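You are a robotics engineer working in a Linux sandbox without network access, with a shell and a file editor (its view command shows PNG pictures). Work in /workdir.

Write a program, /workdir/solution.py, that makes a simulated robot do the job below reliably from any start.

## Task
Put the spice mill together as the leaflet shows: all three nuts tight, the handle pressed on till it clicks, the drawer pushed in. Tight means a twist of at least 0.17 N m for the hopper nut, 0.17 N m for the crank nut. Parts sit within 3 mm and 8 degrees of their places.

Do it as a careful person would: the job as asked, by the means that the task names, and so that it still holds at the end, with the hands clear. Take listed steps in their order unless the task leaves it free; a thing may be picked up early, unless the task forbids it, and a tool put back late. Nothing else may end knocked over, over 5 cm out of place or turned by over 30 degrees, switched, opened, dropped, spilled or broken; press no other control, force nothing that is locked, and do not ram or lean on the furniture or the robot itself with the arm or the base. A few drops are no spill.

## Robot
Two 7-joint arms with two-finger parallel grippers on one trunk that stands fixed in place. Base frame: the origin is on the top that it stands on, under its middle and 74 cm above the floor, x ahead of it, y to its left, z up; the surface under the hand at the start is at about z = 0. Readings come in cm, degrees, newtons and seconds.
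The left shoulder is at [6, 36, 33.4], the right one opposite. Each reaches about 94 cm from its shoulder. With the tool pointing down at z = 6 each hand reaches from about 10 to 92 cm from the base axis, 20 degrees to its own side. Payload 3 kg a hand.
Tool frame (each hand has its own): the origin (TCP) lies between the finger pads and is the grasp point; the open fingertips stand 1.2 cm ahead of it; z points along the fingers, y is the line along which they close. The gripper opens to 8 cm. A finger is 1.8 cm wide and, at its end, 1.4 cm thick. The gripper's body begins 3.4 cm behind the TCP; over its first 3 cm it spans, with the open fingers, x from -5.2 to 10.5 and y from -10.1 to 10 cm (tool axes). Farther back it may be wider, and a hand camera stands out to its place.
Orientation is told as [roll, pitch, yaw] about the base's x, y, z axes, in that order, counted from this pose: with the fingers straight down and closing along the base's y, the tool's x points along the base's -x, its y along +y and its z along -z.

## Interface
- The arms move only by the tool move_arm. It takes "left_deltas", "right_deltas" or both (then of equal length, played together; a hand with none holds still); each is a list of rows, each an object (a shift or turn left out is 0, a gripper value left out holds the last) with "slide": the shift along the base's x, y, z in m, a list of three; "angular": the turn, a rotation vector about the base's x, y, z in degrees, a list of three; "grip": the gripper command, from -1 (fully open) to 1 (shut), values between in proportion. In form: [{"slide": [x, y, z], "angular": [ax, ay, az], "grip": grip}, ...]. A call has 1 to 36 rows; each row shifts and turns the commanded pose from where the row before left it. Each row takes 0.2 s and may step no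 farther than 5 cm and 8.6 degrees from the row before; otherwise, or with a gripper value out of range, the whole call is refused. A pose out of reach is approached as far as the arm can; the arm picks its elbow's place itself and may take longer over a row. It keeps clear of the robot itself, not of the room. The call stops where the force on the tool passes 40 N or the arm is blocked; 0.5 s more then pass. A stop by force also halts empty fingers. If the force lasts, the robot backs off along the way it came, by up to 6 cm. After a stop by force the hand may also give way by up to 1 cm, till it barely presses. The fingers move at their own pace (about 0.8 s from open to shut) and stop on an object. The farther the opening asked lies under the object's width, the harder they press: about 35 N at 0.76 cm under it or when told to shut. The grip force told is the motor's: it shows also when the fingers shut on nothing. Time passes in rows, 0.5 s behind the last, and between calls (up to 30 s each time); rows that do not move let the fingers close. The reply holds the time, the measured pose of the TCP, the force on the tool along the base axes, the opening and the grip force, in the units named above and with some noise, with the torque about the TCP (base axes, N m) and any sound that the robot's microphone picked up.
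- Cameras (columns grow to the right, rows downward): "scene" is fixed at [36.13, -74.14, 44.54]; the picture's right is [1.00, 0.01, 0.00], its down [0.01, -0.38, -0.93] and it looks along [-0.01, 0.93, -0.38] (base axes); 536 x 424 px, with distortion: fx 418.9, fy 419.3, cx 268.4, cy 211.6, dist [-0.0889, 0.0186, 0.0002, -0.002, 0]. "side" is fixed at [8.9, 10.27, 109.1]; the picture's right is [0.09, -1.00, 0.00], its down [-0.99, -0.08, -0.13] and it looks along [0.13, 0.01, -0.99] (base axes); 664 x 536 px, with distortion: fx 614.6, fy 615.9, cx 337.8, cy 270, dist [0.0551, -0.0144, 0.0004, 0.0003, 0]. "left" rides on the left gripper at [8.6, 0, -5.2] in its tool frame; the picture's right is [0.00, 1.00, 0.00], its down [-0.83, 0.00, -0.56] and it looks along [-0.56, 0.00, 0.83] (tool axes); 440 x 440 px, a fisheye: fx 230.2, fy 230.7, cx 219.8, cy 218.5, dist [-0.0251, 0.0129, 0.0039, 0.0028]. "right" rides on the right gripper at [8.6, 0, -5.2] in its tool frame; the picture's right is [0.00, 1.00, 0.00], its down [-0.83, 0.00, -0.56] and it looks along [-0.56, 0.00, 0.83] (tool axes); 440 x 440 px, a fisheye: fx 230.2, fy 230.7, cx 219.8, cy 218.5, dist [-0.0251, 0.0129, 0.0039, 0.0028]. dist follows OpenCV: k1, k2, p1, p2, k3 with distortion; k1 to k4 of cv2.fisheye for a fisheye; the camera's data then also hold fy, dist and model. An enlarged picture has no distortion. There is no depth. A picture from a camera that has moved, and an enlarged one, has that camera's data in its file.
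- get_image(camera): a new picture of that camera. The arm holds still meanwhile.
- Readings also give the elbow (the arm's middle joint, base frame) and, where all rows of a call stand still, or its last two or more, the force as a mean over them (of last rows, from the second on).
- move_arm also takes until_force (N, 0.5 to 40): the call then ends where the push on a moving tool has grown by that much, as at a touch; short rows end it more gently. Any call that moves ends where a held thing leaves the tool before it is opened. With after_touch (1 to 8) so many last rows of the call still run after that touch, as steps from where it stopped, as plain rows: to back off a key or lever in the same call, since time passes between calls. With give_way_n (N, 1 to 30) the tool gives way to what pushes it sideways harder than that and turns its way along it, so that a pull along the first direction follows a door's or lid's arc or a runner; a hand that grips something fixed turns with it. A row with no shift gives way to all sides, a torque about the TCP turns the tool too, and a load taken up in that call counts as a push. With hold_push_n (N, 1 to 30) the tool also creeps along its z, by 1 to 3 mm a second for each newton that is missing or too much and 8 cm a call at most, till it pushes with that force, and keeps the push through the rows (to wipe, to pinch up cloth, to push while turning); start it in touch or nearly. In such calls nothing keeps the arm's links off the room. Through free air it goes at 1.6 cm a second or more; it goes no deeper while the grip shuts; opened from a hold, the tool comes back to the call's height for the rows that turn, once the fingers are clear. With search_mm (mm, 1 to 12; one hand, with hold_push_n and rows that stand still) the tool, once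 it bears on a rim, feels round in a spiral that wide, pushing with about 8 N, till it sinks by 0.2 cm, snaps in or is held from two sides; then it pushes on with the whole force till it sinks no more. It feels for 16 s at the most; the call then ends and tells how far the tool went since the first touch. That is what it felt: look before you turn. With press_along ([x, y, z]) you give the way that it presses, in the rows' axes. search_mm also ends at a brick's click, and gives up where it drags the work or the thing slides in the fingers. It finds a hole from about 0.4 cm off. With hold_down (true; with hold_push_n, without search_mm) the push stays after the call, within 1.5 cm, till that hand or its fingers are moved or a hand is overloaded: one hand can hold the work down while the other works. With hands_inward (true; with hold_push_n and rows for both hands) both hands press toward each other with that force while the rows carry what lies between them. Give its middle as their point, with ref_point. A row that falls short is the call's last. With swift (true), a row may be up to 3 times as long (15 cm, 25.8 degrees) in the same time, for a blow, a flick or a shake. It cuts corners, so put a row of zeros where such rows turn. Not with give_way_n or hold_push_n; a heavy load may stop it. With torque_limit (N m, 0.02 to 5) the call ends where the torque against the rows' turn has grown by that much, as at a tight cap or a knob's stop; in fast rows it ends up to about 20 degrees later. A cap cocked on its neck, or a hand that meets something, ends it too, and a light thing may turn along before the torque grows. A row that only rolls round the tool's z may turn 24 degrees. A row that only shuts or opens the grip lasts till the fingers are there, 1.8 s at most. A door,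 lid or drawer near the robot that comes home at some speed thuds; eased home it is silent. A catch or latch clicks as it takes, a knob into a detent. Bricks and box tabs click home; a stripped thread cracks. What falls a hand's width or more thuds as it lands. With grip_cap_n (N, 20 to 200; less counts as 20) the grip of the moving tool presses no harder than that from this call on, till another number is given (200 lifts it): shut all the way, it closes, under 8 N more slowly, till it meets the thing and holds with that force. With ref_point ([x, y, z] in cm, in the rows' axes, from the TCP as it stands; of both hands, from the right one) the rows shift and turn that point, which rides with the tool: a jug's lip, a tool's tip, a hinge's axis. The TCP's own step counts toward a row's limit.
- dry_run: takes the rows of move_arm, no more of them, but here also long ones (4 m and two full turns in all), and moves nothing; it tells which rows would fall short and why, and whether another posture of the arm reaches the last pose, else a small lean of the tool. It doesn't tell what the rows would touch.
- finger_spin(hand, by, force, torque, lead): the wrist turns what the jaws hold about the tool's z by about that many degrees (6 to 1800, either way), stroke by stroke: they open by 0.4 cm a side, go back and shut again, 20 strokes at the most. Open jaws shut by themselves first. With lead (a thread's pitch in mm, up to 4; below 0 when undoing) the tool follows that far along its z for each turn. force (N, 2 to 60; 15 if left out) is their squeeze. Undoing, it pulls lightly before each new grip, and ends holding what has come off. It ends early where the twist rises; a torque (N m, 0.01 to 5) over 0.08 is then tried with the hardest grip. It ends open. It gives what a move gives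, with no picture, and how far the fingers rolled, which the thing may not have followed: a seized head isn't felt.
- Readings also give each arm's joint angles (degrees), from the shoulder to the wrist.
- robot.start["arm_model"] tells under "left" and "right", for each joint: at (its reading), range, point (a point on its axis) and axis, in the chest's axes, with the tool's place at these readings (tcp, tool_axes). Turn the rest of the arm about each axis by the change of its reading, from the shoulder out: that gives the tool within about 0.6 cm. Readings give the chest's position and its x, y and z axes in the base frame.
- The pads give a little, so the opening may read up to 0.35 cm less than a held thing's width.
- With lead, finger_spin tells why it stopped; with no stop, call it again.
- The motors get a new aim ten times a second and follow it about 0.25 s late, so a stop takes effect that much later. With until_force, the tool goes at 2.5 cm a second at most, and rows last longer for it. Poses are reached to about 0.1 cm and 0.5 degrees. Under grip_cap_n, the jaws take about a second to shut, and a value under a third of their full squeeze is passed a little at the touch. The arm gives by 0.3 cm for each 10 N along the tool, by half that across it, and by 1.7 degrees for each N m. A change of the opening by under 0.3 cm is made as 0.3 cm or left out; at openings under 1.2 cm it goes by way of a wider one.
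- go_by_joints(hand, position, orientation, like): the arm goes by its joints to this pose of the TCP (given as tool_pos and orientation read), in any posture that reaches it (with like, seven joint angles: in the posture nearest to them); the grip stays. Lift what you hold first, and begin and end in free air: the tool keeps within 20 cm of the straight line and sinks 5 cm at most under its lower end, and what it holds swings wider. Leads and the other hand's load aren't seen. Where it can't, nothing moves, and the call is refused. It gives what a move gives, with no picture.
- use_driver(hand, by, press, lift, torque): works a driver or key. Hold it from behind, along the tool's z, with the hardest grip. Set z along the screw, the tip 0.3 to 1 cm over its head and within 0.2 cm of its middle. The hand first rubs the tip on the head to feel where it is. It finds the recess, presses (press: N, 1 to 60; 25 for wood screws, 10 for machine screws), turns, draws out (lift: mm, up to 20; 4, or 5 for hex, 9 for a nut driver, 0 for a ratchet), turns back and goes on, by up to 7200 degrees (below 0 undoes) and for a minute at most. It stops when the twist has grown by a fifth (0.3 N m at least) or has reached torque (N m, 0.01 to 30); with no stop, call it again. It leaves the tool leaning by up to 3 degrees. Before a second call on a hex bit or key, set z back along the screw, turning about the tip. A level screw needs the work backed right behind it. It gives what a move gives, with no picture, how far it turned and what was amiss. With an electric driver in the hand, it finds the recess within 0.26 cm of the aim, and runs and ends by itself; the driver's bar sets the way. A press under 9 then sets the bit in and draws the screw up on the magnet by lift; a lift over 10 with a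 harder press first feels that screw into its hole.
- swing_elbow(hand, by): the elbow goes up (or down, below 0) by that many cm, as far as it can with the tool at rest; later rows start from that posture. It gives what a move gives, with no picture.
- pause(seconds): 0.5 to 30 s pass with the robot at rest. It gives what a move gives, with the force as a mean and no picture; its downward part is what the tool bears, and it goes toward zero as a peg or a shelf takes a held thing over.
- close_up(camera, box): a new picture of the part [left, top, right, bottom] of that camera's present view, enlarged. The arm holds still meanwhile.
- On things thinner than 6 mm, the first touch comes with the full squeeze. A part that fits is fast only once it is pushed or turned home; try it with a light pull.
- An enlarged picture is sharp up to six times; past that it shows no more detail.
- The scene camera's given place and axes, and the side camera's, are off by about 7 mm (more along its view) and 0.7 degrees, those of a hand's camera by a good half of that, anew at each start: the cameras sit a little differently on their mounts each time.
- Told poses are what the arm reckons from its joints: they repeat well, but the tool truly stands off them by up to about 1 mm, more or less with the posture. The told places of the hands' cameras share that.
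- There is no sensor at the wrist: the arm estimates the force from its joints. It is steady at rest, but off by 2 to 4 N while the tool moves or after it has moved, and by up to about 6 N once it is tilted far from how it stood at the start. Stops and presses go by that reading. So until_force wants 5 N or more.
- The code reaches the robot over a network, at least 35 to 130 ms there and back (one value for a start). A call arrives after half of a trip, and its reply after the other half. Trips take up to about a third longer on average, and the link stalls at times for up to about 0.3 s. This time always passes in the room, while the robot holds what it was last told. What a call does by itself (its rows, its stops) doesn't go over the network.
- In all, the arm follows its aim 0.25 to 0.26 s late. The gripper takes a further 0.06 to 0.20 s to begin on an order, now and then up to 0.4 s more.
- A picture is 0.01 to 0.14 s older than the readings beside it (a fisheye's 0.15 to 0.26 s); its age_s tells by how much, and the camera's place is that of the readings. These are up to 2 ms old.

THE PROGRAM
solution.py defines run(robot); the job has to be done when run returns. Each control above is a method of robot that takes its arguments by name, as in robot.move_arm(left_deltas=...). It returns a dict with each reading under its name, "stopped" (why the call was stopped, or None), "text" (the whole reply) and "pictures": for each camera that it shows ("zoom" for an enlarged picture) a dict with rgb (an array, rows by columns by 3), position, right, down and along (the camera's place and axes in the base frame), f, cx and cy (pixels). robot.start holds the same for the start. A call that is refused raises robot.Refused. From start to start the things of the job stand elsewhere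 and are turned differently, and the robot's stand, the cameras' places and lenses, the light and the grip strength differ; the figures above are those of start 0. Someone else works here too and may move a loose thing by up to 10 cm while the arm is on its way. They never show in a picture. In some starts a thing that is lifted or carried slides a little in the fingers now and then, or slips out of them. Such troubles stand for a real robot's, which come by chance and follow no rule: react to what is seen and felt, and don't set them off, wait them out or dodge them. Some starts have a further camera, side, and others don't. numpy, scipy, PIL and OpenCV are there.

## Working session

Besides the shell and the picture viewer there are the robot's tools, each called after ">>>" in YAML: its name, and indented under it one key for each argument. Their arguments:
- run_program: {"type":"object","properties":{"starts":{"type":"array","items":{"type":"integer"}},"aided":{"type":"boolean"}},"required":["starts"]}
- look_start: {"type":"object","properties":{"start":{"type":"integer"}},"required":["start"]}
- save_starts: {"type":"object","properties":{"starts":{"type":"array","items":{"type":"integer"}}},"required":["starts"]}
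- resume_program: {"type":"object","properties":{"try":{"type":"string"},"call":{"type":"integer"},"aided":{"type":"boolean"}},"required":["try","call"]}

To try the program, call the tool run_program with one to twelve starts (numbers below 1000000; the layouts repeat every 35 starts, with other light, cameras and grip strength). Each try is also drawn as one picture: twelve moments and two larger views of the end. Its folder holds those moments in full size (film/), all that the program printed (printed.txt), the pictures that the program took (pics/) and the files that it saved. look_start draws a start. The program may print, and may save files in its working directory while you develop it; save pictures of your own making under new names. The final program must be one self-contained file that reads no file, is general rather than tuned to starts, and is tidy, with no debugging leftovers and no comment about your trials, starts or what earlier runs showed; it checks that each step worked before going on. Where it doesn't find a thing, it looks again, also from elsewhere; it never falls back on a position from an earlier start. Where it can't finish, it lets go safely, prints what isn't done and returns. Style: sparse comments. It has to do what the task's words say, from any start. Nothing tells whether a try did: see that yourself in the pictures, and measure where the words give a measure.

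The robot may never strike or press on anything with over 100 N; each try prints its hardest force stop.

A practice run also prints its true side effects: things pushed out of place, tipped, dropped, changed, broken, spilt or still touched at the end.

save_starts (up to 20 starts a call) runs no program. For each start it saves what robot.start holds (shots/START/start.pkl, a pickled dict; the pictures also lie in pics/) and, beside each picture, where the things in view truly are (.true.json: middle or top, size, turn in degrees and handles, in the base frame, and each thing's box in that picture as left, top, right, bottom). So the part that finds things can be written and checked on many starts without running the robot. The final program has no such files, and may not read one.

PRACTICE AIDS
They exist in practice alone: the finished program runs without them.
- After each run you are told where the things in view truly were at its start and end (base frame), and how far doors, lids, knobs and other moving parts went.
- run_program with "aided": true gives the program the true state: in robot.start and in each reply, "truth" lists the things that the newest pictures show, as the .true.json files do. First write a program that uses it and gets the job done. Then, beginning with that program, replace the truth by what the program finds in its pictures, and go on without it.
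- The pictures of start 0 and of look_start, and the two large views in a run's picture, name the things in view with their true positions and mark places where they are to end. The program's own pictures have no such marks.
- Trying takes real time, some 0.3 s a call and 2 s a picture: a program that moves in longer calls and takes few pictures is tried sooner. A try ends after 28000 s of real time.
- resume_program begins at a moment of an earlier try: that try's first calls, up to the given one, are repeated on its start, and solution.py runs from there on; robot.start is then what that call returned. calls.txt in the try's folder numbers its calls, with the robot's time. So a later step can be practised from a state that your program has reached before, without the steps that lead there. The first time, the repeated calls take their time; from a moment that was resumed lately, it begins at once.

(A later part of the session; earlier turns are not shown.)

```bash
cd /workdir; cat src/h_steps.py
```

```text
# ---------------------------------------------------------------- parts that are set on from above

THREAD, LEAD, CRANK_FOOT = 0.6, 0.1, 14.35


def from_above(base, seat, kind, pitches, high, low=0.0):
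    seats = [seat @ at(yaw=yaw) for yaw in range(0, 360, kind.period or 20)]
    return Fitting(base, seats, pitches, [(0, 0, high), (0, 0, low + 0.4)])


def drop_in(cell, part, fitting, near, slack=0.4):
    """Lowers the part on its seat from a height near it, and returns the move with the part still in the hand."""
    move = fetch(cell, part, fitting)
    T = line_up(move, fitting.base, (0, 0, near))
    feel_in(move.hand, shifted(T, (fitting.way[-1][2] - 0.4) * Z), slack)
    return move


def leave(move, base):
    hand, part = move.hand, move.hand.held
    part.seat = inv(hand.cell.case.pose) @ base.pose @ move.goal
    let_go(hand, base.pose @ move.goal, move.width + 0.9, retreat(hand.pose))


def check_seat(hand, part, slack=0.25):
    """Looks whether the part is down on its seat; if not, it counts as loose again."""
    height = offset_along(hand, part, Z, 2.5)
    tlog(hand.cell, part)  #D
    if height > slack:
        part.seat, part.pose = None, shifted(part.pose, (height if np.isfinite(height) else 0.8) * Z)
        raise Failed(f'the {part.kind.name} does not sit in its place')


def fit_spindle(cell, part):
    move = drop_in(cell, part, from_above(cell.case, at(z=BEARING - 0.95), SPINDLE, (0, 20, -20, 70), 5), 1.5)
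    leave(move, cell.case)
    check_seat(move.hand, part, 0.4)


def fit_ring(cell, part):
    move = drop_in(cell, part, from_above(cell.case, at(z=6.95), RING, (45,), 10.5, 0.8), 2.3)
    leave(move, cell.case)
    check_seat(move.hand, part, 0.4)


def fit_hopper(cell, part):
    move = drop_in(cell, part, from_above(cell.case, at(z=CASE_TOP), HOPPER, (0, 20), 9), 3.7)
    leave(move, cell.case)
    check_seat(move.hand, part, 0.4)
    cell.case.mesh = MILL.mesh


def fit_collar(cell, part):
    move = drop_in(cell, part, from_above(cell.case, at(z=13.1), COLLAR, (0, 20), 5.5), 3.6)
    leave(move, cell.case)
    check_seat(move.hand, part, 0.4)


def hover(cell, height):
    return go_to_any(cell, [at(*cell.case.pose[:2, 3], height, yaw) @ DOWN for yaw in sorted(range(-180, 180, 30), key=abs)])


def measure_square(hand):
    """Measures how the spindle's square is turned."""
    spindle = hand.cell.parts['spindle']
    view, screens = hand.zoom(apply(spindle.pose, [8 * Z, 11 * Z]), 0.6), screens_for(hand, spindle)
    score, pose = max((refine([view], SPINDLE.mesh, spindle.pose @ at(yaw=yaw), (0.05, 0.05, 0.05, 0, 0, 10), 0.15, screens)
                       for yaw in range(0, 90, 15)), key=best)
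    log('square', round(score, 2), round(yaw_of(inv(spindle.pose) @ pose), 1))  #D
    dbg('square', view, [(SPINDLE.mesh, pose)], screens)  #D
    spindle.seat = spindle.seat @ at(yaw=yaw_of(inv(spindle.pose) @ pose))
    spindle.pose = hand.cell.case.pose @ spindle.seat


def empty_hands(cell):
    for hand in cell.hands:
        if hand.held:
            set_down(hand)


def fit_crank(cell, part):
    empty_hands(cell)
    measure_square(hover(cell, 21))
    square = at(z=CRANK_FOOT, yaw=yaw_of(cell.parts['spindle'].seat))
    fitting = from_above(cell.case, square, SPINDLE, (0,), 4)
    leave(drop_in(cell, part, fitting, 2.3), cell.case)
    tlog(cell, part)  #D
    try:
        measure_crank(hover(cell, 22))
    except Failed:
        part.seat = None
        raise


def fit_handle(cell, part):
    crank = cell.parts['crank']
    if part.tried and abs(measure_crank(hover(cell, 22))) > 15:
        empty_hands(cell)
        point_crank(cell, crank)
    move = fetch(cell, part, from_above(crank, at(STUD_X, 0, 0.78), HANDLE, (0, 20, 50, 70, 80, 90), 4, 1.0))
    hand, clicks = move.hand, cell.clicks
    T = line_up(move, crank, (0, 0, 2.0))
    peck_in(hand, shifted(T, 0.7 * Z), -Z, lifted([(0, 0), *circle(0.22, count=6), *circle(0.42, count=8)], 0), 0.35)
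    for push in (15, 21, 28):
        if cell.clicks == clicks and (hand.pose - T)[2, 3] > -1:
            hand.play([{}] * 12, hold_push_n=push, press_along=[0, 0, -1])
            log('pressed', push, round((hand.pose - T)[2, 3], 2), brief(cell.state, hand.name))  #D
    if cell.clicks == clicks:
        raise Failed('the handle does not click')
    leave(move, crank)
    offset_along(hand, part, Z, 2)  #D
    tlog(cell, part, crank)  #D


# ---------------------------------------------------------------- nuts

def set_nut(cell, part, seat):
    """Sets a nut on the start of its thread."""
    move = drop_in(cell, part, from_above(cell.case, seat, part.kind, (0,), 4, THREAD), 1.9, 0.22)
    leave(move, cell.case)
    part.to_turn = 360 * THREAD / LEAD
    check_seat(move.hand, part, THREAD + 0.4)


def roll(angle, step):
    count = int(abs(angle) / step - 1e-6) + 1
    return [{'angular': [0, 0, angle / count]}] * count


def plan_strokes(room, centre, swing):
    """The best turn of the tool for strokes about this centre, as (cost, pose, posture above it, swing), or None."""
    plans = []
    for yaw in range(0, 360, 15):
        T = at(*centre, yaw) @ DOWN
        plan = room.follow([shifted(T, 5 * Z), T, T @ at(yaw=-swing), T @ at(yaw=swing)])
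        if plan:
            plans.append((plan[0], T, plan[1][0], swing))
    return min(plans, key=best, default=None)


def nut_centre(nut):
    return nut.pose[:3, 3] + (1.7 if nut.kind is CAP else 1.5) * Z


def choose_turner(cell, nut):
    """The hand that turns this nut best, and its plan of strokes."""
    for swing in (45, 30, 20):
        plans = [(hand, plan_strokes(hand.room(3.4, (nut,), alone=True), nut_centre(nut), swing)) for hand in cell.hands]
        plans = [(plan[0] + norm(plan[2] - hand.q) / 100, hand, plan) for hand, plan in plans if plan]
        if plans:
            return min(plans, key=best)[1:]
    raise Failed(f'no way to turn the {nut.kind.name}')


def over_nut(hand, strokes):
    hand.grip(3.4)
    hand.travel(strokes[2], shifted(strokes[1], 5 * Z))


def run_down(hand, nut, centre, swing):
    """Turns a nut in strokes about the tool's pose centre; tells whether it stands, with the pads slipping round it."""

    def rolled():
        return swing - wrap(yaw_of(hand.pose) - yaw_of(centre))

    def stroke(grip, angle, step, **options):
        if rolled() > 5:
            hand.play([{'grip': opening(3.4)}] + roll(rolled(), 22))
        rows = hand.rows(blend(hand.pose, middle @ at(yaw=-swing), 0.7))
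        return hand.play(rows + [{'grip': grip}] + roll(-angle, step), **options)

    def twists(grip):
        stroke(grip, 5, 5)
        felt = [hand.read('moment')[2]]
        widths = [hand.width]  #D
        while rolled() < min(2 * swing, 60) - 3 and hand.width > 1.8:
            felt.append(hand.play(roll(-5, 5))[f'{hand.name}_moment'][2])
            widths.append(hand.width)  #D
        log('twists', np.round(felt, 2), np.mean(felt).round(2), widths)  #D
        return np.clip(felt, np.median(felt) - 0.12, np.median(felt) + 0.12).mean()

    # The twist reads noisily and the crank nut's joint is soft, so it has to be felt over several strokes.
    middle, firm = centre, 0
    for _ in range(14):
        while nut.to_turn > -20:
            stroke(1, min(2 * swing, nut.to_turn + 30), 15, torque_limit=0.7)
            nut.to_turn -= max(rolled() - 3, 10)
            log('stroke', round(nut.to_turn), brief(hand.cell.state, hand.name))  #D
            if hand.width < 1.8:
                return False
            middle = shifted(centre, 0.5 * (hand.pose - centre)[:3, 3] * (1, 1, 0))
        idle = twists(opening(3.4))
        twist = twists(1) - idle
        firm = firm + 1 if twist > 0.09 else max(firm - 1, 0)
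        if hand.width < 1.8 or firm == (3 if nut.kind is CAP else 2):
            return hand.width > 1.8
        nut.to_turn = 60 if twist < 0.06 else 20
    return False


def jerk_tight(hand, centre, swing):
    """Quick strokes, in which the pads strike the nut's corners, twist harder than the grip can in slow ones."""
    angle = min(2 * swing, 23.7 * max(2 * swing // 23.7, 2))
    stroke = [{**row, 'grip': 1} for row in roll(-angle, 24)] + [{'grip': opening(3.1)}] + roll(angle, 24)
    for _ in range(4):
        hand.settle(centre @ at(yaw=-angle / 2))
        if hand.play(2 * stroke)['stopped']:
            raise Failed('the fingers met something beside the nut')


def reach_round(hand, nut, strokes):
    middle = frame(nut_centre(nut), strokes[1][:3, :3])
    hand.settle(shifted(middle, 2.5 * Z))
    if hand.touch(middle, 0.5, 10) and norm((hand.pose - middle)[:3, 3]) > 0.5:
        raise Failed(f'the fingers met something at the {nut.kind.name}')
    return middle


def draw_off(hand):
    hand.grip(3.4)
    hand.line(back(hand.pose, 5))
    hand.way_out = [hand.pose]
    sight(hand, hand.cell.case)


def screw(hand, nut, strokes):
    over_nut(hand, strokes)
    sight(hand, hand.cell.case)
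    tight = run_down(hand, nut, reach_round(hand, nut, strokes), strokes[3])
    grip = hand.read('grip_force')
    draw_off(hand)
    for _ in range(sum(tight and grip < weak for weak in (36, 29))):
        ylog(hand.cell, nut)  #D
        jerk_tight(hand, reach_round(hand, nut, strokes), strokes[3])
        draw_off(hand)
    ylog(hand.cell, nut)  #D
    height = offset_along(hand, nut, Z, 1.2)
    tlog(hand.cell, nut)  #D
    if height == np.inf:
        nut.seat = None
    if not tight or height > 0.3:
        raise Failed(f'the {nut.kind.name} is not tight on its seat')


def fit_hopper_nut(cell, part):
    if part.seat is None:
        taken = [other.seat[0, 3] for other in cell.parts.values() if other.kind is NUT and other.seat is not None]
        set_nut(cell, part, at(-taken[0] if taken else STUD_X, 0, 9.1))
    hand, strokes = choose_turner(cell, part)
    park(hand.other)
    screw(hand, part, strokes)


def plan_stop(cell, cap):
    """Poses for one hand to stand in the crank's way while the other turns the crank nut."""
    crank, stops = cell.parts['crank'], []
    for hand in cell.hands:
        room = hand.room(0, alone=True)
        for yaw, tilt, flip in itertools.product(range(0, 360, 15), (60, 75, 90), (0, 180)):
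            T = at(*cap.pose[:2, 3], 0, yaw) @ at(7, 0, 14.1, pitch=tilt) @ at(yaw=flip) @ DOWN
            plan = abs(wrap(yaw - yaw_of(crank.pose))) > 35 and room.follow([back(T, 6), T])
            if plan:
                stops.append((plan[0], hand, T, plan[1]))
    stops.sort(key=best)
    for swing in (45, 30):
        plans = []
        for cost, helper, T, postures in stops[:40]:
            room = helper.other.room(3.4, (cap,))
            centres, radii = helper.arm.spheres(postures[-1], finger_spheres(0))
            room.other = centres[0], radii
            strokes = plan_strokes(room, nut_centre(cap), swing)
            if strokes:
                plans.append((cost + strokes[0], helper, T, postures[0], strokes))
            if len(plans) == 6:
                break
        if plans:
            return min(plans, key=best)[1:]
    raise Failed('no way to hold the crank')


def fit_crank_nut(cell, part):
    if part.seat is None:
        set_nut(cell, part, at(z=15.15))
    measure_crank(hover(cell, 22))
    helper, T, q, strokes = plan_stop(cell, part)
    log('stop', helper.name, fmt(T @ DOWN), q.round(), strokes[3], fmt(strokes[1] @ DOWN))  #D
    park(helper.other)
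    helper.grip(0)
    helper.travel(q, back(T, 6))
    helper.touch(T, 0.5, 10)
    part.to_turn += 90 + (yaw_of(cell.parts['crank'].pose) - heading((T - part.pose)[:3, 3]) - 12) % 360
    screw(helper.other, part, strokes)
    helper.back_out()


def measure_crank(hand):
    """Measures which way the fitted crank points."""
    cell, crank = hand.cell, hand.cell.parts['crank']
    hub = cell.case.pose @ at(z=CRANK_FOOT)
    view = hand.zoom(apply(hub, lifted(circle(8.5), 1)))
    handle = cell.parts['handle']
    screens = [(mesh, T) for mesh, T in screens_for(hand, crank) if mesh is not HANDLE.mesh]
    mesh = CRANK.mesh if handle.seat is None else CRANK.mesh.joined(HANDLE.mesh, at(STUD_X, 0, 0.75))
    poses = [hub @ at(yaw=yaw, pitch=droop) for yaw in range(0, 360, 4) for droop in (0, 5, 11)]
    found = search(view, mesh, poses, grid(0.2, 0.2), 0.25, screens, 3)
    score, pose = max((refine([view], mesh, T, (0.1, 0.1, 0.1, 2, 2, 4), 0.3, screens) for _, T in found), key=best)
    log('crank', round(score, 2), fmt(inv(hub) @ pose))  #D
    dbg('crank', view, [(mesh, pose)], screens)  #D
    if score < CRANK.sure:
        raise Failed('the crank is not seen on the spindle')
    crank.seat = at(z=CRANK_FOOT, yaw=yaw_of(inv(hub) @ pose))
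    if handle.seat is not None:
        handle.seat = crank.seat @ at(STUD_X, 0, 0.75)
    cell.place(cell.case, cell.case.pose)
    return yaw_of(crank.seat)


def point_crank(cell, crank):
    """Swings the crank by its nut, the way that tightens, till it points along the case."""
    hand, strokes = choose_turner(cell, cell.parts['crank nut'])
    _, middle, _, swing = strokes
    park(hand.other)
    over_nut(hand, strokes)
    for tries in range(5):
        angle = (measure_crank(hand) + 15) % 360 - 15
        tlog(cell, crank, cell.parts['crank nut'], cell.parts['spindle'])  #D
        if abs(angle) < 2 + 0.5 * tries:
            return
        count = int(abs(angle) / 2 / swing) + 1
        for _ in range(count):
            hand.line(middle @ at(yaw=-angle / count / 2), 1.0, 8)
            hand.play([{'grip': 1}] + roll(-angle / count, 8) + [{}, {'grip': opening(3.4)}])
        hand.line(shifted(middle, 5 * Z))
    raise Failed('the crank does not point along the case')
```

```bash
cd /workdir; grep -vE "twists" runs/057_start13/log.txt | awk '/258s/{p=1} p' | cut -c1-220 | head -150
```

```text
[258s #213] gripped pos[11.33, 7.12, 1.84] o[-0.2, 19.8, -1.5] F[0.8, -0.3, -1.1] M[-0.1, 0.14, -0.06] w2.43 g30.3
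[261s #216] inspect hopper nut 0.72 change [-0.06 -0.01  0.05] ypr[0. 0. 0.] err 0.2 tilt 0/0
[262s #217] go_by_joints says ['stopped (right hand): the held thing left the tool; the commanded pose is now the measured one']
[262s #217] WIDTH 2.43 0.0
[262s #217] FAILED the hopper nut slipped out of the fingers
[264s #218] MOVED hopper nut 6.1 [14.4, 9.2, 0.7] -93.0 180 [[38.0, 46.0, 54.0], [15.0, 15.0, 10.0]]
[271s #226] found case 0.77 0.82 True [1.   0.42 1.  ] RIGHT off 0.1 turned 0 [28.  8.]
[281s #232] sight hopper nut 0.09 [15.73 15.73  7.46] ypr[-8.7 -6.8  2.3] moved [ 0.43  0.58 -0.35] ypr[ 0.  -8.4  1.8]
[287s #238] found hopper nut 0.72 0.66 True [1.   0.91 1.  ] FALSE off 4.2 turned 0 [14.  9.]
[287s #238] fit plan hopper nut right 2.93 2.4 [ 0.  -0.   1.4] ypr[0. 0. 0.]
[293s #242] sight hopper nut 0.67 [14.57  9.27 -0.  ] ypr[-0.4  0.   0. ] moved [ 0.08 -0.06 -0.  ] ypr[0. 0. 0.]
[299s #245] gripped pos[14.58, 9.3, 1.39] o[-0.2, 0.0, -0.5] F[-0.5, -1.2, 0.4] M[-0.13, 0.01, -0.07] w2.43 g30.2
[301s #248] inspect hopper nut 0.63 change [ 0.    0.01 -0.02] ypr[0. 0. 0.] err 0.2 tilt 180/0
[306s #252] showing 0.39
[306s #253] sight case 0.78 [28.39  7.78  0.01] ypr[92.6  0.   0. ] moved [ 0.09 -0.12  0.01] ypr[0. 0. 0.]
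[306s #254] inspect hopper nut 0.67 change [-0.   -0.11  0.02] ypr[0. 0. 0.] err 0.2 tilt 180/0
[311s #259] showing 0.316
[312s #261] sight case 0.78 [28.37  7.78  0.01] ypr[92.6  0.   0. ] moved [0.01 0.03 0.  ] ypr[-0.1  0.   0. ]
[312s #262] inspect hopper nut 0.66 change [ 0.01  0.05 -0.02] ypr[0. 0. 0.] err 0.2 tilt 179/0
[316s #266] aligned pos[28.03, 15.01, 12.4] o[-0.1, 0.0, 52.7] F[0.2, 0.8, -0.3] M[-0.25, 0.01, -0.06] w2.43 g30.0
[320s #268] lowered [-0.    0.01 -0.24] pos[28.01, 15.04, 10.84] o[-0.1, 0.0, 52.7] F[-0.3, 1.0, 0.1] M[-0.33, 0.01, -0.03] w2.43 g30.7
[324s #272] offset hopper nut 0.79 [ 0.04  0.02 -0.03] ypr[ 0.  -0.4 -0.1]
[324s #273]   TRUE hopper nut rel [ 7.21 -0.08  9.8 ] yaw -134 tilt 180 [9.1, 10.4]
[328s #277] sight case 0.76 [28.29  7.8  -0.01] ypr[92.6  0.   0. ] moved [ 0.02  0.07 -0.02] ypr[0.1 0.  0. ]
[339s #285] stroke 2072 pos[27.98, 14.96, 10.53] o[-0.1, -0.1, 44.5] F[0.1, -0.3, -0.9] M[-0.1, 0.01, -0.03] w2.43 g29.7
[343s #287] stroke 1985 pos[27.97, 14.9, 10.59] o[0.1, -0.3, 44.7] F[0.2, 0.3, 1.0] M[-0.2, 0.09, 0.01] w2.4 g30.6
[348s #289] stroke 1898 pos[27.95, 14.98, 10.51] o[0.1, 0.0, 44.8] F[0.6, 0.6, -0.6] M[-0.25, 0.01, -0.04] w2.4 g30.1
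[353s #291] stroke 1811 pos[27.99, 14.92, 10.55] o[0.4, -0.2, 44.7] F[-1.4, 0.3, -0.1] M[-0.18, -0.05, 0.09] w2.4 g30.2
[358s #293] stroke 1724 pos[27.94, 14.91, 10.57] o[0.2, 0.1, 44.9] F[0.2, 0.6, 0.9] M[-0.14, -0.06, 0.0] w2.4 g30.1
[362s #295] stroke 1636 pos[27.98, 14.9, 10.57] o[0.2, 0.0, 44.4] F[-0.7, 0.9, 1.0] M[-0.28, -0.02, -0.03] w2.4 g29.5
[367s #297] stroke 1549 pos[27.99, 14.93, 10.57] o[0.2, 0.1, 44.7] F[-0.6, 0.2, 0.3] M[-0.08, -0.06, -0.02] w2.4 g29.8
[371s #299] stroke 1462 pos[27.97, 14.93, 10.58] o[0.0, -0.2, 44.8] F[0.6, 2.0, -0.1] M[-0.27, 0.01, -0.02] w2.4 g29.9
[376s #301] stroke 1374 pos[27.98, 14.91, 10.61] o[0.3, 0.1, 44.8] F[0.3, 0.9, 0.2] M[-0.17, 0.03, -0.02] w2.4 g30.5
[380s #303] stroke 1287 pos[28.01, 14.95, 10.53] o[0.0, 0.0, 44.6] F[0.3, 0.0, 0.0] M[-0.16, 0.05, -0.09] w2.4 g30.3
[385s #305] stroke 1200 pos[27.97, 14.92, 10.56] o[0.1, 0.1, 44.7] F[0.9, 0.1, 0.0] M[-0.15, 0.15, -0.03] w2.37 g30.0
[390s #307] stroke 1112 pos[28.0, 14.95, 10.59] o[0.2, -0.1, 44.4] F[-0.6, 1.2, 0.3] M[-0.12, -0.17, -0.04] w2.37 g29.7
[394s #309] stroke 1025 pos[27.96, 14.92, 10.62] o[0.2, 0.0, 44.8] F[-1.7, -1.0, 0.3] M[-0.14, -0.07, 0.06] w2.37 g30.0
[399s #311] stroke 937 pos[27.93, 14.93, 10.55] o[0.2, 0.0, 44.6] F[0.0, -1.4, 0.2] M[0.0, -0.03, -0.02] w2.37 g30.0
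[404s #313] stroke 850 pos[27.95, 14.93, 10.6] o[0.0, -0.2, 44.9] F[0.3, -0.3, -0.1] M[-0.17, 0.0, -0.13] w2.37 g29.3
[408s #315] stroke 763 pos[27.99, 14.91, 10.51] o[0.4, 0.0, 44.4] F[-1.2, 0.4, -0.1] M[-0.15, 0.01, 0.02] w2.37 g30.3
[413s #317] stroke 675 pos[27.98, 14.96, 10.55] o[0.3, -0.1, 44.4] F[-0.2, 0.3, 0.2] M[-0.1, -0.03, 0.06] w2.37 g29.9
[417s #319] stroke 588 pos[27.93, 14.96, 10.56] o[0.0, 0.0, 44.7] F[0.4, 0.6, 0.2] M[-0.12, 0.0, -0.02] w2.37 g29.5
[422s #321] stroke 500 pos[27.91, 14.92, 10.59] o[-0.1, 0.0, 44.5] F[-0.6, 0.5, -0.7] M[-0.24, -0.01, 0.0] w2.37 g30.0
[427s #323] stroke 413 pos[27.94, 14.96, 10.61] o[0.2, 0.1, 44.8] F[0.0, -0.5, -0.2] M[-0.06, 0.07, -0.03] w2.37 g30.3
[431s #325] stroke 326 pos[27.98, 14.91, 10.51] o[0.2, 0.0, 44.5] F[-1.2, 0.5, -0.4] M[-0.22, -0.07, -0.04] w2.37 g30.1
[436s #327] stroke 238 pos[27.93, 14.99, 10.59] o[0.0, 0.2, 44.9] F[0.1, -0.2, -0.9] M[-0.11, -0.06, 0.05] w2.37 g30.5
[441s #329] stroke 152 pos[27.94, 14.94, 10.59] o[0.1, 0.2, 45.0] F[0.2, -0.2, 0.1] M[-0.12, 0.03, -0.08] w2.37 g29.6
[446s #331] stroke 64 pos[27.96, 14.97, 10.59] o[0.1, 0.0, 44.7] F[-0.5, -0.3, -0.9] M[-0.01, 0.01, -0.11] w2.37 g30.1
[450s #333] stroke -23 pos[28.0, 14.94, 10.57] o[-0.1, -0.2, 44.5] F[0.1, 0.3, 0.3] M[-0.25, 0.01, 0.07] w2.37 g30.4
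[479s #361] stroke -28 pos[28.02, 14.94, 10.58] o[0.2, 0.1, 44.3] F[0.3, 0.3, 0.7] M[-0.29, 0.03, -0.01] w2.37 g29.9
[508s #389] stroke -28 pos[28.0, 14.91, 10.52] o[0.2, -0.2, 44.2] F[-1.0, 0.4, -0.9] M[-0.17, -0.17, 0.03] w2.37 g30.4
[538s #417] stroke -27 pos[27.97, 14.9, 10.59] o[0.3, -0.2, 45.0] F[-0.1, -0.6, -0.5] M[-0.11, -0.03, -0.02] w2.37 g30.2
[567s #445] stroke -27 pos[27.97, 14.89, 10.6] o[0.2, -0.1, 44.7] F[-0.5, 0.3, -0.8] M[-0.24, 0.01, 0.14] w2.37 g30.1
[596s #473] stroke -27 pos[27.98, 14.9, 10.57] o[0.2, -0.1, 44.8] F[0.4, -0.1, 0.0] M[-0.14, 0.09, -0.09] w2.37 g30.1
[625s #501] stroke -27 pos[28.0, 14.91, 10.59] o[0.1, 0.0, 84.7] F[-0.9, 0.2, 0.2] M[-0.17, -0.12, -0.07] w2.37 g30.1
[654s #529] stroke -27 pos[27.92, 14.93, 10.66] o[0.2, 0.0, 44.9] F[-0.7, -1.4, 0.9] M[-0.15, 0.03, -0.03] w2.43 g29.4
[683s #557] stroke -27 pos[27.93, 14.96, 10.59] o[-0.1, 0.1, 45.1] F[-0.1, -0.6, 0.0] M[-0.09, 0.01, 0.03] w2.43 g30.6
[712s #585] stroke -28 pos[27.99, 14.92, 10.58] o[0.2, -0.1, 44.5] F[-0.9, 0.5, 0.0] M[-0.24, -0.13, -0.02] w2.4 g30.4
[742s #613] stroke -27 pos[28.0, 14.91, 10.61] o[0.0, 0.2, 44.8] F[-1.5, -0.1, -0.4] M[-0.19, -0.09, -0.14] w2.4 g30.4
[771s #641] stroke -27 pos[27.96, 14.9, 10.61] o[-0.2, -0.1, 45.0] F[-0.6, 0.0, 0.0] M[-0.05, -0.11, -0.12] w2.4 g30.2
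[800s #669] stroke -27 pos[27.99, 14.94, 10.56] o[0.2, -0.2, 44.9] F[0.4, 0.1, -0.1] M[-0.23, -0.1, -0.07] w2.4 g29.2
[830s #697] stroke -27 pos[27.99, 14.93, 10.61] o[0.1, 0.0, 44.6] F[-0.4, 0.2, 0.6] M[-0.2, -0.13, -0.09] w2.4 g30.3
[859s #727] sight case 0.76 [28.36  7.81 -0.01] ypr[92.6  0.   0. ] moved [ 0.01 -0.07 -0.  ] ypr[0. 0. 0.]
[859s #728] NUTYAW hopper nut -24 [28.36  7.81]
[859s #729] offset hopper nut 0.73 [0.07 0.   0.01] ypr[-0.1 -1.3  0.6]
[859s #730]   TRUE hopper nut rel [ 7.2  -0.18  9.8 ] yaw -24 tilt 180 [9.1, 10.4]
[859s #730] FAILED the hopper nut is not tight on its seat
[870s #741] found case 0.79 0.79 True [1.   0.42 1.  ] RIGHT off 0.1 turned 0 [28.  8.]
[882s #748] sight case 0.74 [28.36  7.8  -0.01] ypr[92.6  0.   0. ] moved [ 0.11 -0.08 -0.01] ypr[0. 0. 0.]
[891s #754] stroke -28 pos[27.98, 14.92, 10.56] o[0.2, -0.1, 44.5] F[-3.4, -0.8, -0.5] M[-0.21, -0.03, -0.08] w2.43 g30.3
[922s #782] stroke -27 pos[28.01, 14.93, 10.57] o[0.5, -0.1, 44.8] F[0.4, 0.7, -0.3] M[-0.31, -0.09, -0.19] w2.4 g29.7
[951s #810] stroke -28 pos[28.0, 14.91, 10.53] o[0.1, -0.3, 44.3] F[-0.9, 0.0, -0.5] M[-0.11, -0.07, -0.05] w2.4 g29.8
[981s #838] stroke -27 pos[28.04, 14.95, 10.59] o[0.1, -0.1, 44.8] F[0.4, 0.6, -1.8] M[-0.44, 0.0, -0.01] w2.4 g30.2
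[1010s #866] stroke -28 pos[28.02, 14.94, 10.6] o[0.0, -0.3, 44.5] F[-0.3, 0.4, -0.9] M[-0.15, -0.01, -0.17] w2.4 g30.0
[1040s #894] stroke -28 pos[27.97, 14.97, 10.59] o[0.1, 0.1, 44.5] F[-2.3, -2.1, 0.2] M[-0.25, 0.06, -0.07] w2.43 g29.9
[1069s #922] stroke -27 pos[27.95, 15.03, 10.6] o[0.2, 0.0, 44.6] F[-1.4, 0.8, -0.8] M[-0.24, -0.08, -0.13] w2.43 g29.9
[1098s #950] stroke -28 pos[28.02, 14.98, 10.6] o[-0.2, -0.3, 44.5] F[-0.3, -0.4, 0.2] M[-0.24, -0.05, -0.05] w2.4 g30.6
[1128s #978] stroke -27 pos[28.03, 15.0, 10.59] o[0.0, -0.1, 44.7] F[-0.7, 0.1, -0.2] M[-0.27, -0.09, -0.07] w2.4 g30.1
[1157s #1006] stroke -28 pos[27.99, 14.97, 10.58] o[0.4, 0.0, 44.5] F[-1.7, -2.1, 1.1] M[-0.19, -0.09, -0.13] w2.4 g30.3
[1186s #1034] stroke -27 pos[28.04, 14.96, 10.6] o[0.4, -0.2, 44.8] F[-1.1, 0.8, 0.4] M[-0.32, -0.08, -0.17] w2.4 g29.9
[1216s #1062] stroke -28 pos[28.0, 14.92, 10.62] o[0.4, -0.1, 44.3] F[0.3, 0.0, 0.2] M[-0.17, -0.01, -0.09] w2.43 g29.9
[1245s #1090] stroke -27 pos[27.97, 14.91, 10.52] o[0.3, 0.0, 44.9] F[-2.2, -0.5, 0.0] M[-0.18, -0.25, -0.08] w2.43 g29.9
[1274s #1118] stroke -27 pos[27.97, 14.89, 10.52] o[-0.1, -0.3, 44.6] F[0.0, -0.4, -0.1] M[-0.22, 0.05, -0.13] w2.43 g29.8
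[1302s #1148] sight case 0.74 [28.37  7.82  0.01] ypr[92.5  0.   0. ] moved [ 0.01 -0.01  0.01] ypr[-0.1  0.   0. ]
[1302s #1149] NUTYAW hopper nut 37 [28.37  7.82]
[1302s #1150] offset hopper nut 0.74 [ 0.02 -0.01  0.01] ypr[-1.1 -0.4 -0.4]
[1302s #1151]   TRUE hopper nut rel [ 7.21 -0.08  9.8 ] yaw 37 tilt 180 [9.1, 10.4]
[1302s #1151] FAILED the hopper nut is not tight on its seat
[1314s #1162] found case 0.77 0.79 True [1.   0.42 1.  ] RIGHT off 0.1 turned 0 [28.  8.]
[1326s #1169] sight case 0.76 [28.38  7.79 -0.01] ypr[92.5  0.   0. ] moved [ 0.1  -0.1  -0.01] ypr[0. 0. 0.]
[1335s #1175] stroke -27 pos[28.02, 14.92, 10.59] o[0.1, -0.4, 44.6] F[-1.3, 0.7, 0.1] M[-0.37, -0.13, -0.17] w2.43 g30.1
[1364s #1203] stroke -27 pos[27.99, 14.91, 10.61] o[0.3, -0.4, 44.6] F[-0.5, 0.2, 0.1] M[-0.31, 0.0, 0.04] w2.43 g30.2
[1393s #1231] stroke -28 pos[28.0, 14.93, 10.61] o[0.1, -0.3, 44.4] F[-0.6, -0.6, 0.6] M[-0.26, -0.09, -0.04] w2.43 g30.2
[1422s #1259] stroke -27 pos[28.03, 14.95, 10.6] o[0.4, 0.0, 44.8] F[-0.9, 1.3, 0.3] M[-0.43, -0.14, -0.07] w2.43 g30.0
[1452s #1287] stroke -27 pos[28.01, 14.94, 10.62] o[0.4, -0.1, 44.6] F[-3.1, 0.2, -0.4] M[-0.33, -0.02, 0.03] w2.43 g29.6
[1481s #1315] stroke -27 pos[28.04, 14.93, 10.61] o[0.0, -0.1, 44.6] F[0.0, -0.7, -0.7] M[-0.18, -0.02, 0.03] w2.4 g29.6
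[1510s #1343] stroke -28 pos[27.97, 14.95, 10.52] o[0.1, 0.0, 44.4] F[-1.6, -3.4, 0.2] M[-0.25, 0.06, 0.02] w2.37 g29.9
[1539s #1371] stroke -28 pos[28.02, 14.95, 10.66] o[0.3, -0.2, 44.5] F[-0.5, 0.3, 0.4] M[-0.45, -0.04, 0.0] w2.37 g29.6
[1568s #1399] stroke -28 pos[28.0, 14.91, 10.59] o[0.3, -0.2, 44.4] F[-3.0, -0.3, 0.0] M[-0.36, -0.1, -0.1] w2.37 g30.2
[1598s #1427] stroke -27 pos[28.01, 14.93, 10.64] o[0.1, -0.1, 44.7] F[0.0, 0.7, 0.7] M[-0.35, -0.02, -0.08] w2.37 g30.1
[1627s #1455] stroke -27 pos[28.01, 14.95, 10.54] o[0.2, -0.2, 44.8] F[0.2, -0.4, 0.5] M[-0.32, -0.07, -0.1] w2.37 g30.0
[1656s #1483] stroke -28 pos[28.01, 14.96, 10.58] o[0.1, -0.2, 44.3] F[0.4, -0.5, -0.6] M[-0.21, 0.01, -0.13] w2.37 g30.0
[1685s #1511] stroke -28 pos[28.05, 14.94, 10.58] o[0.1, -0.4, 44.4] F[0.1, 0.5, -1.4] M[-0.31, -0.08, -0.03] w2.37 g30.2
[1715s #1539] stroke -28 pos[27.99, 14.93, 10.61] o[0.1, 0.1, 44.1] F[-2.7, -0.4, -0.3] M[-0.24, -0.01, -0.05] w2.37 g30.4
[1744s #1569] sight case 0.74 [28.4   7.81  0.  ] ypr[92.5  0.   0. ] moved [ 0.01 -0.02  0.01] ypr[0. 0. 0.]
[1744s #1570] NUTYAW hopper nut 118 [28.4   7.81]
[1744s #1571] offset hopper nut 0.71 [ 0.05 -0.02  0.03] ypr[-0.1 -1.   0.3]
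[1744s #1572]   TRUE hopper nut rel [ 7.2  -0.18  9.8 ] yaw 118 tilt 180 [9.1, 10.4]
[1744s #1572] FAILED the hopper nut is not tight on its seat
[1755s #1583] found case 0.78 0.78 True [1.   0.42 1.  ] RIGHT off 0.1 turned 0 [28.  8.]
[1766s #1590] sight case 0.75 [28.36  7.8  -0.  ] ypr[92.5  0.   0. ] moved [ 0.09 -0.05 -0.  ] ypr[0. 0. 0.]
[1773s #1594] stroke -27 pos[28.05, 14.98, 10.52] o[0.2, 0.2, 44.8] F[-1.5, 0.2, 0.8] M[-0.35, -0.22, -0.1] w2.37 g30.1
[1803s #1622] stroke -27 pos[28.05, 14.96, 10.66] o[0.2, -0.1, 44.6] F[-0.3, -0.4, -0.1] M[-0.3, -0.09, -0.11] w2.37 g29.7
[1832s #1650] stroke -27 pos[28.04, 14.95, 10.64] o[0.2, -0.1, 44.7] F[-1.6, 0.4, -1.4] M[-0.3, -0.14, -0.05] w2.37 g30.1
[1861s #1678] stroke -28 pos[28.06, 14.93, 10.6] o[0.2, -0.2, 44.4] F[-1.2, 0.1, -0.2] M[-0.32, -0.14, 0.09] w2.37 g30.2
[1890s #1706] stroke -27 pos[28.0, 14.91, 10.58] o[0.3, -0.2, 44.7] F[-3.5, 0.2, 0.2] M[-0.36, 0.03, 0.05] w2.37 g30.1
[1920s #1734] stroke -28 pos[28.02, 14.92, 10.63] o[0.1, -0.3, 44.3] F[-0.2, 0.4, 0.1] M[-0.39, 0.07, -0.02] w2.37 g30.1
[1949s #1762] stroke -27 pos[28.0, 14.95, 10.59] o[0.3, 0.0, 45.0] F[0.1, -1.0, 0.1] M[-0.21, -0.05, -0.05] w2.37 g29.9
[1978s #1790] stroke -28 pos[28.01, 14.99, 10.58] o[0.2, -0.1, 44.5] F[-0.7, -0.8, -0.5] M[-0.32, -0.1, -0.01] w2.37 g30.5
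[2008s #1818] stroke -27 pos[28.0, 14.89, 10.63] o[0.3, -0.2, 44.7] F[0.0, -0.1, -0.4] M[-0.37, 0.03, 0.02] w2.37 g30.0
[2037s #1846] stroke -28 pos[28.07, 14.96, 10.59] o[0.1, -0.2, 44.4] F[-0.7, 1.2, -0.7] M[-0.33, -0.12, -0.03] w2.37 g29.8
[2066s #1874] stroke -28 pos[28.06, 14.95, 10.63] o[0.3, -0.1, 44.2] F[-2.0, -1.6, -0.2] M[-0.24, -0.01, 0.01] w2.37 g30.0
[2095s #1902] stroke -28 pos[28.02, 14.93, 10.64] o[0.1, -0.2, 44.3] F[-2.8, 0.9, 0.5] M[-0.25, 0.12, -0.03] w2.37 g29.7
[2124s #1930] stroke -27 pos[28.02, 14.93, 10.58] o[0.3, -0.2, 44.7] F[1.1, 0.8, 0.2] M[-0.41, 0.22, -0.06] w2.37 g29.7
[2154s #1958] stroke -27 pos[28.03, 14.94, 10.59] o[0.0, -0.2, 44.7] F[1.2, -1.2, 1.2] M[-0.19, 0.23, -0.09] w2.37 g29.8
[2182s #1988] sight case 0.76 [28.38  7.8   0.  ] ypr[92.5  0.   0. ] moved [ 0.   -0.02  0.  ] ypr[0. 0. 0.]
[2182s #1989] NUTYAW hopper nut 178 [28.38  7.8 ]
[2182s #1990] offset hopper nut 0.69 [ 0.05 -0.02  0.03] ypr[ 0.  -0.6  0.4]
[2182s #1991]   TRUE hopper nut rel [ 7.2  -0.18  9.8 ] yaw 178 tilt 180 [9.1, 10.4]
[2182s #1991] FAILED the hopper nut is not tight on its seat
[2193s #2002] found case 0.79 0.79 True [1.   0.42 1.  ] RIGHT off 0.1 turned 0 [28.  8.]
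[2205s #2009] sight case 0.75 [28.36  7.82 -0.01] ypr[92.5  0.   0. ] moved [ 0.1  -0.06 -0.01] ypr[0. 0. 0.]
[2212s #2013] stroke -27 pos[28.07, 14.99, 10.64] o[0.2, -0.1, 44.7] F[-1.1, -0.5, -0.4] M[-0.23, 0.01, -0.06] w2.37 g29.5
[2241s #2041] stroke -27 pos[28.02, 14.99, 10.6] o[0.2, -0.1, 44.9] F[-0.1, -1.6, -0.3] M[-0.2, 0.11, 0.01] w2.37 g29.7
[2271s #2069] stroke -28 pos[28.02, 14.97, 10.61] o[0.1, -0.2, 44.4] F[-2.7, -1.2, -0.3] M[-0.25, 0.04, -0.08] w2.37 g30.1
[2300s #2097] stroke -27 pos[28.02, 15.03, 10.54] o[0.1, 0.1, 44.7] F[1.0, 0.3, -0.2] M[-0.29, 0.1, -0.08] w2.37 g29.9
[2330s #2125] stroke -27 pos[28.06, 15.01, 10.57] o[0.1, -0.3, 44.9] F[-0.2, 1.1, 0.1] M[-0.44, -0.06, 0.03] w2.37 g30.1
[2359s #2153] stroke -28 pos[28.08, 14.97, 10.62] o[0.0, -0.3, 44.4] F[-0.3, 1.2, 0.3] M[-0.41, 0.0, -0.17] w2.37 g29.8
[2388s #2181] stroke -27 pos[28.02, 14.93, 10.57] o[0.2, 0.0, 44.9] F[-1.6, -0.2, -1.6] M[-0.42, 0.2, -0.08] w2.37 g29.9
[2418s #2209] stroke -27 pos[28.05, 14.97, 10.61] o[0.4, -0.1, 44.6] F[0.3, -0.2, 1.6] M[-0.31, 0.1, 0.04] w2.37 g29.7
[2447s #2237] stroke -27 pos[28.08, 14.98, 10.62] o[0.1, 0.0, 44.6] F[-0.7, -0.1, -0.5] M[-0.35, 0.0, 0.0] w2.37 g30.2
[2476s #2265] stroke -27 pos[28.02, 15.02, 10.59] o[0.2, -0.1, 44.6] F[1.2, -0.2, -1.0] M[-0.37, 0.15, -0.06] w2.37 g30.5
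[2505s #2293] stroke -28 pos[28.05, 14.97, 10.6] o[0.1, 0.1, 44.4] F[-0.5, -1.0, -0.6] M[-0.44, 0.06, 0.02] w2.37 g29.8
[2534s #2321] stroke -28 pos[28.05, 14.93, 10.61] o[0.1, -0.1, 44.4] F[-1.5, -0.4, 0.1] M[-0.32, 0.2, -0.05] w2.37 g29.8
[2563s #2349] stroke -28 pos[28.1, 14.97, 10.59] o[-0.2, -0.2, 44.5] F[-0.9, 0.2, -0.7] M[-0.42, -0.08, -0.06] w2.37 g30.3
[2592s #2377] stroke -27 pos[28.07, 14.93, 10.58] o[0.2, -0.2, 44.6] F[-0.4, 0.1, -0.5] M[-0.41, 0.23, -0.08] w2.37 g30.0
[2621s #2407] sight case 0.76 [28.42  7.82  0.01] ypr[92.3  0.   0. ] moved [-0.   -0.06  0.01] ypr[-0.2  0.   0. ]
[2621s #2408] NUTYAW hopper nut -120 [28.42  7.82]
[2621s #2409] offset hopper nut 0.75 [-0.03 -0.01  0.  ] ypr[-0.1 -0.7  0.4]
[2621s #2410]   TRUE hopper nut rel [7.11 0.05 9.8 ] yaw -120 tilt 180 [9.1, 10.4]
```

```bash
cd /workdir; cat runs/057_start13/printed.txt | tail -30 | cut -c1-300; grep -c . runs/057_start13/calls.txt; grep -iE "crack|sound|click|thud" runs/057_start13/log.txt | head; ls runs/057_start13 | grep -vE "^d[0-9]" | head -30
```

```text
trying again: the hopper slipped out of the fingers
trying again: the hopper nut slipped out of the fingers
trying again: the hopper nut is not tight on its seat
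trying again: the hopper nut is not tight on its seat
trying again: the hopper nut is not tight on its seat
trying again: the hopper nut is not tight on its seat
trying again: the hopper nut is not tight on its seat
trying again: the hopper nut is not tight on its seat
trying again: the hopper nut is not tight on its seat
trying again: the hopper nut is not tight on its seat
trying again: the hopper nut is not tight on its seat
trying again: the hopper nut is not tight on its seat
trying again: the hopper nut is not tight on its seat
stopping: too many tries
not done: first hopper nut tight, second hopper nut tight, collar on the spindle, crank on the square, crank nut tight, crank along the case, handle pressed on, crank still along the case, drawer pushed in, crank left along the case
4942
calls.txt
ck_1.pkl
ck_2.pkl
ck_3.pkl
ck_4.pkl
ck_cal.pkl
film
film.png
log.txt
pics
printed.txt
solution.py
```

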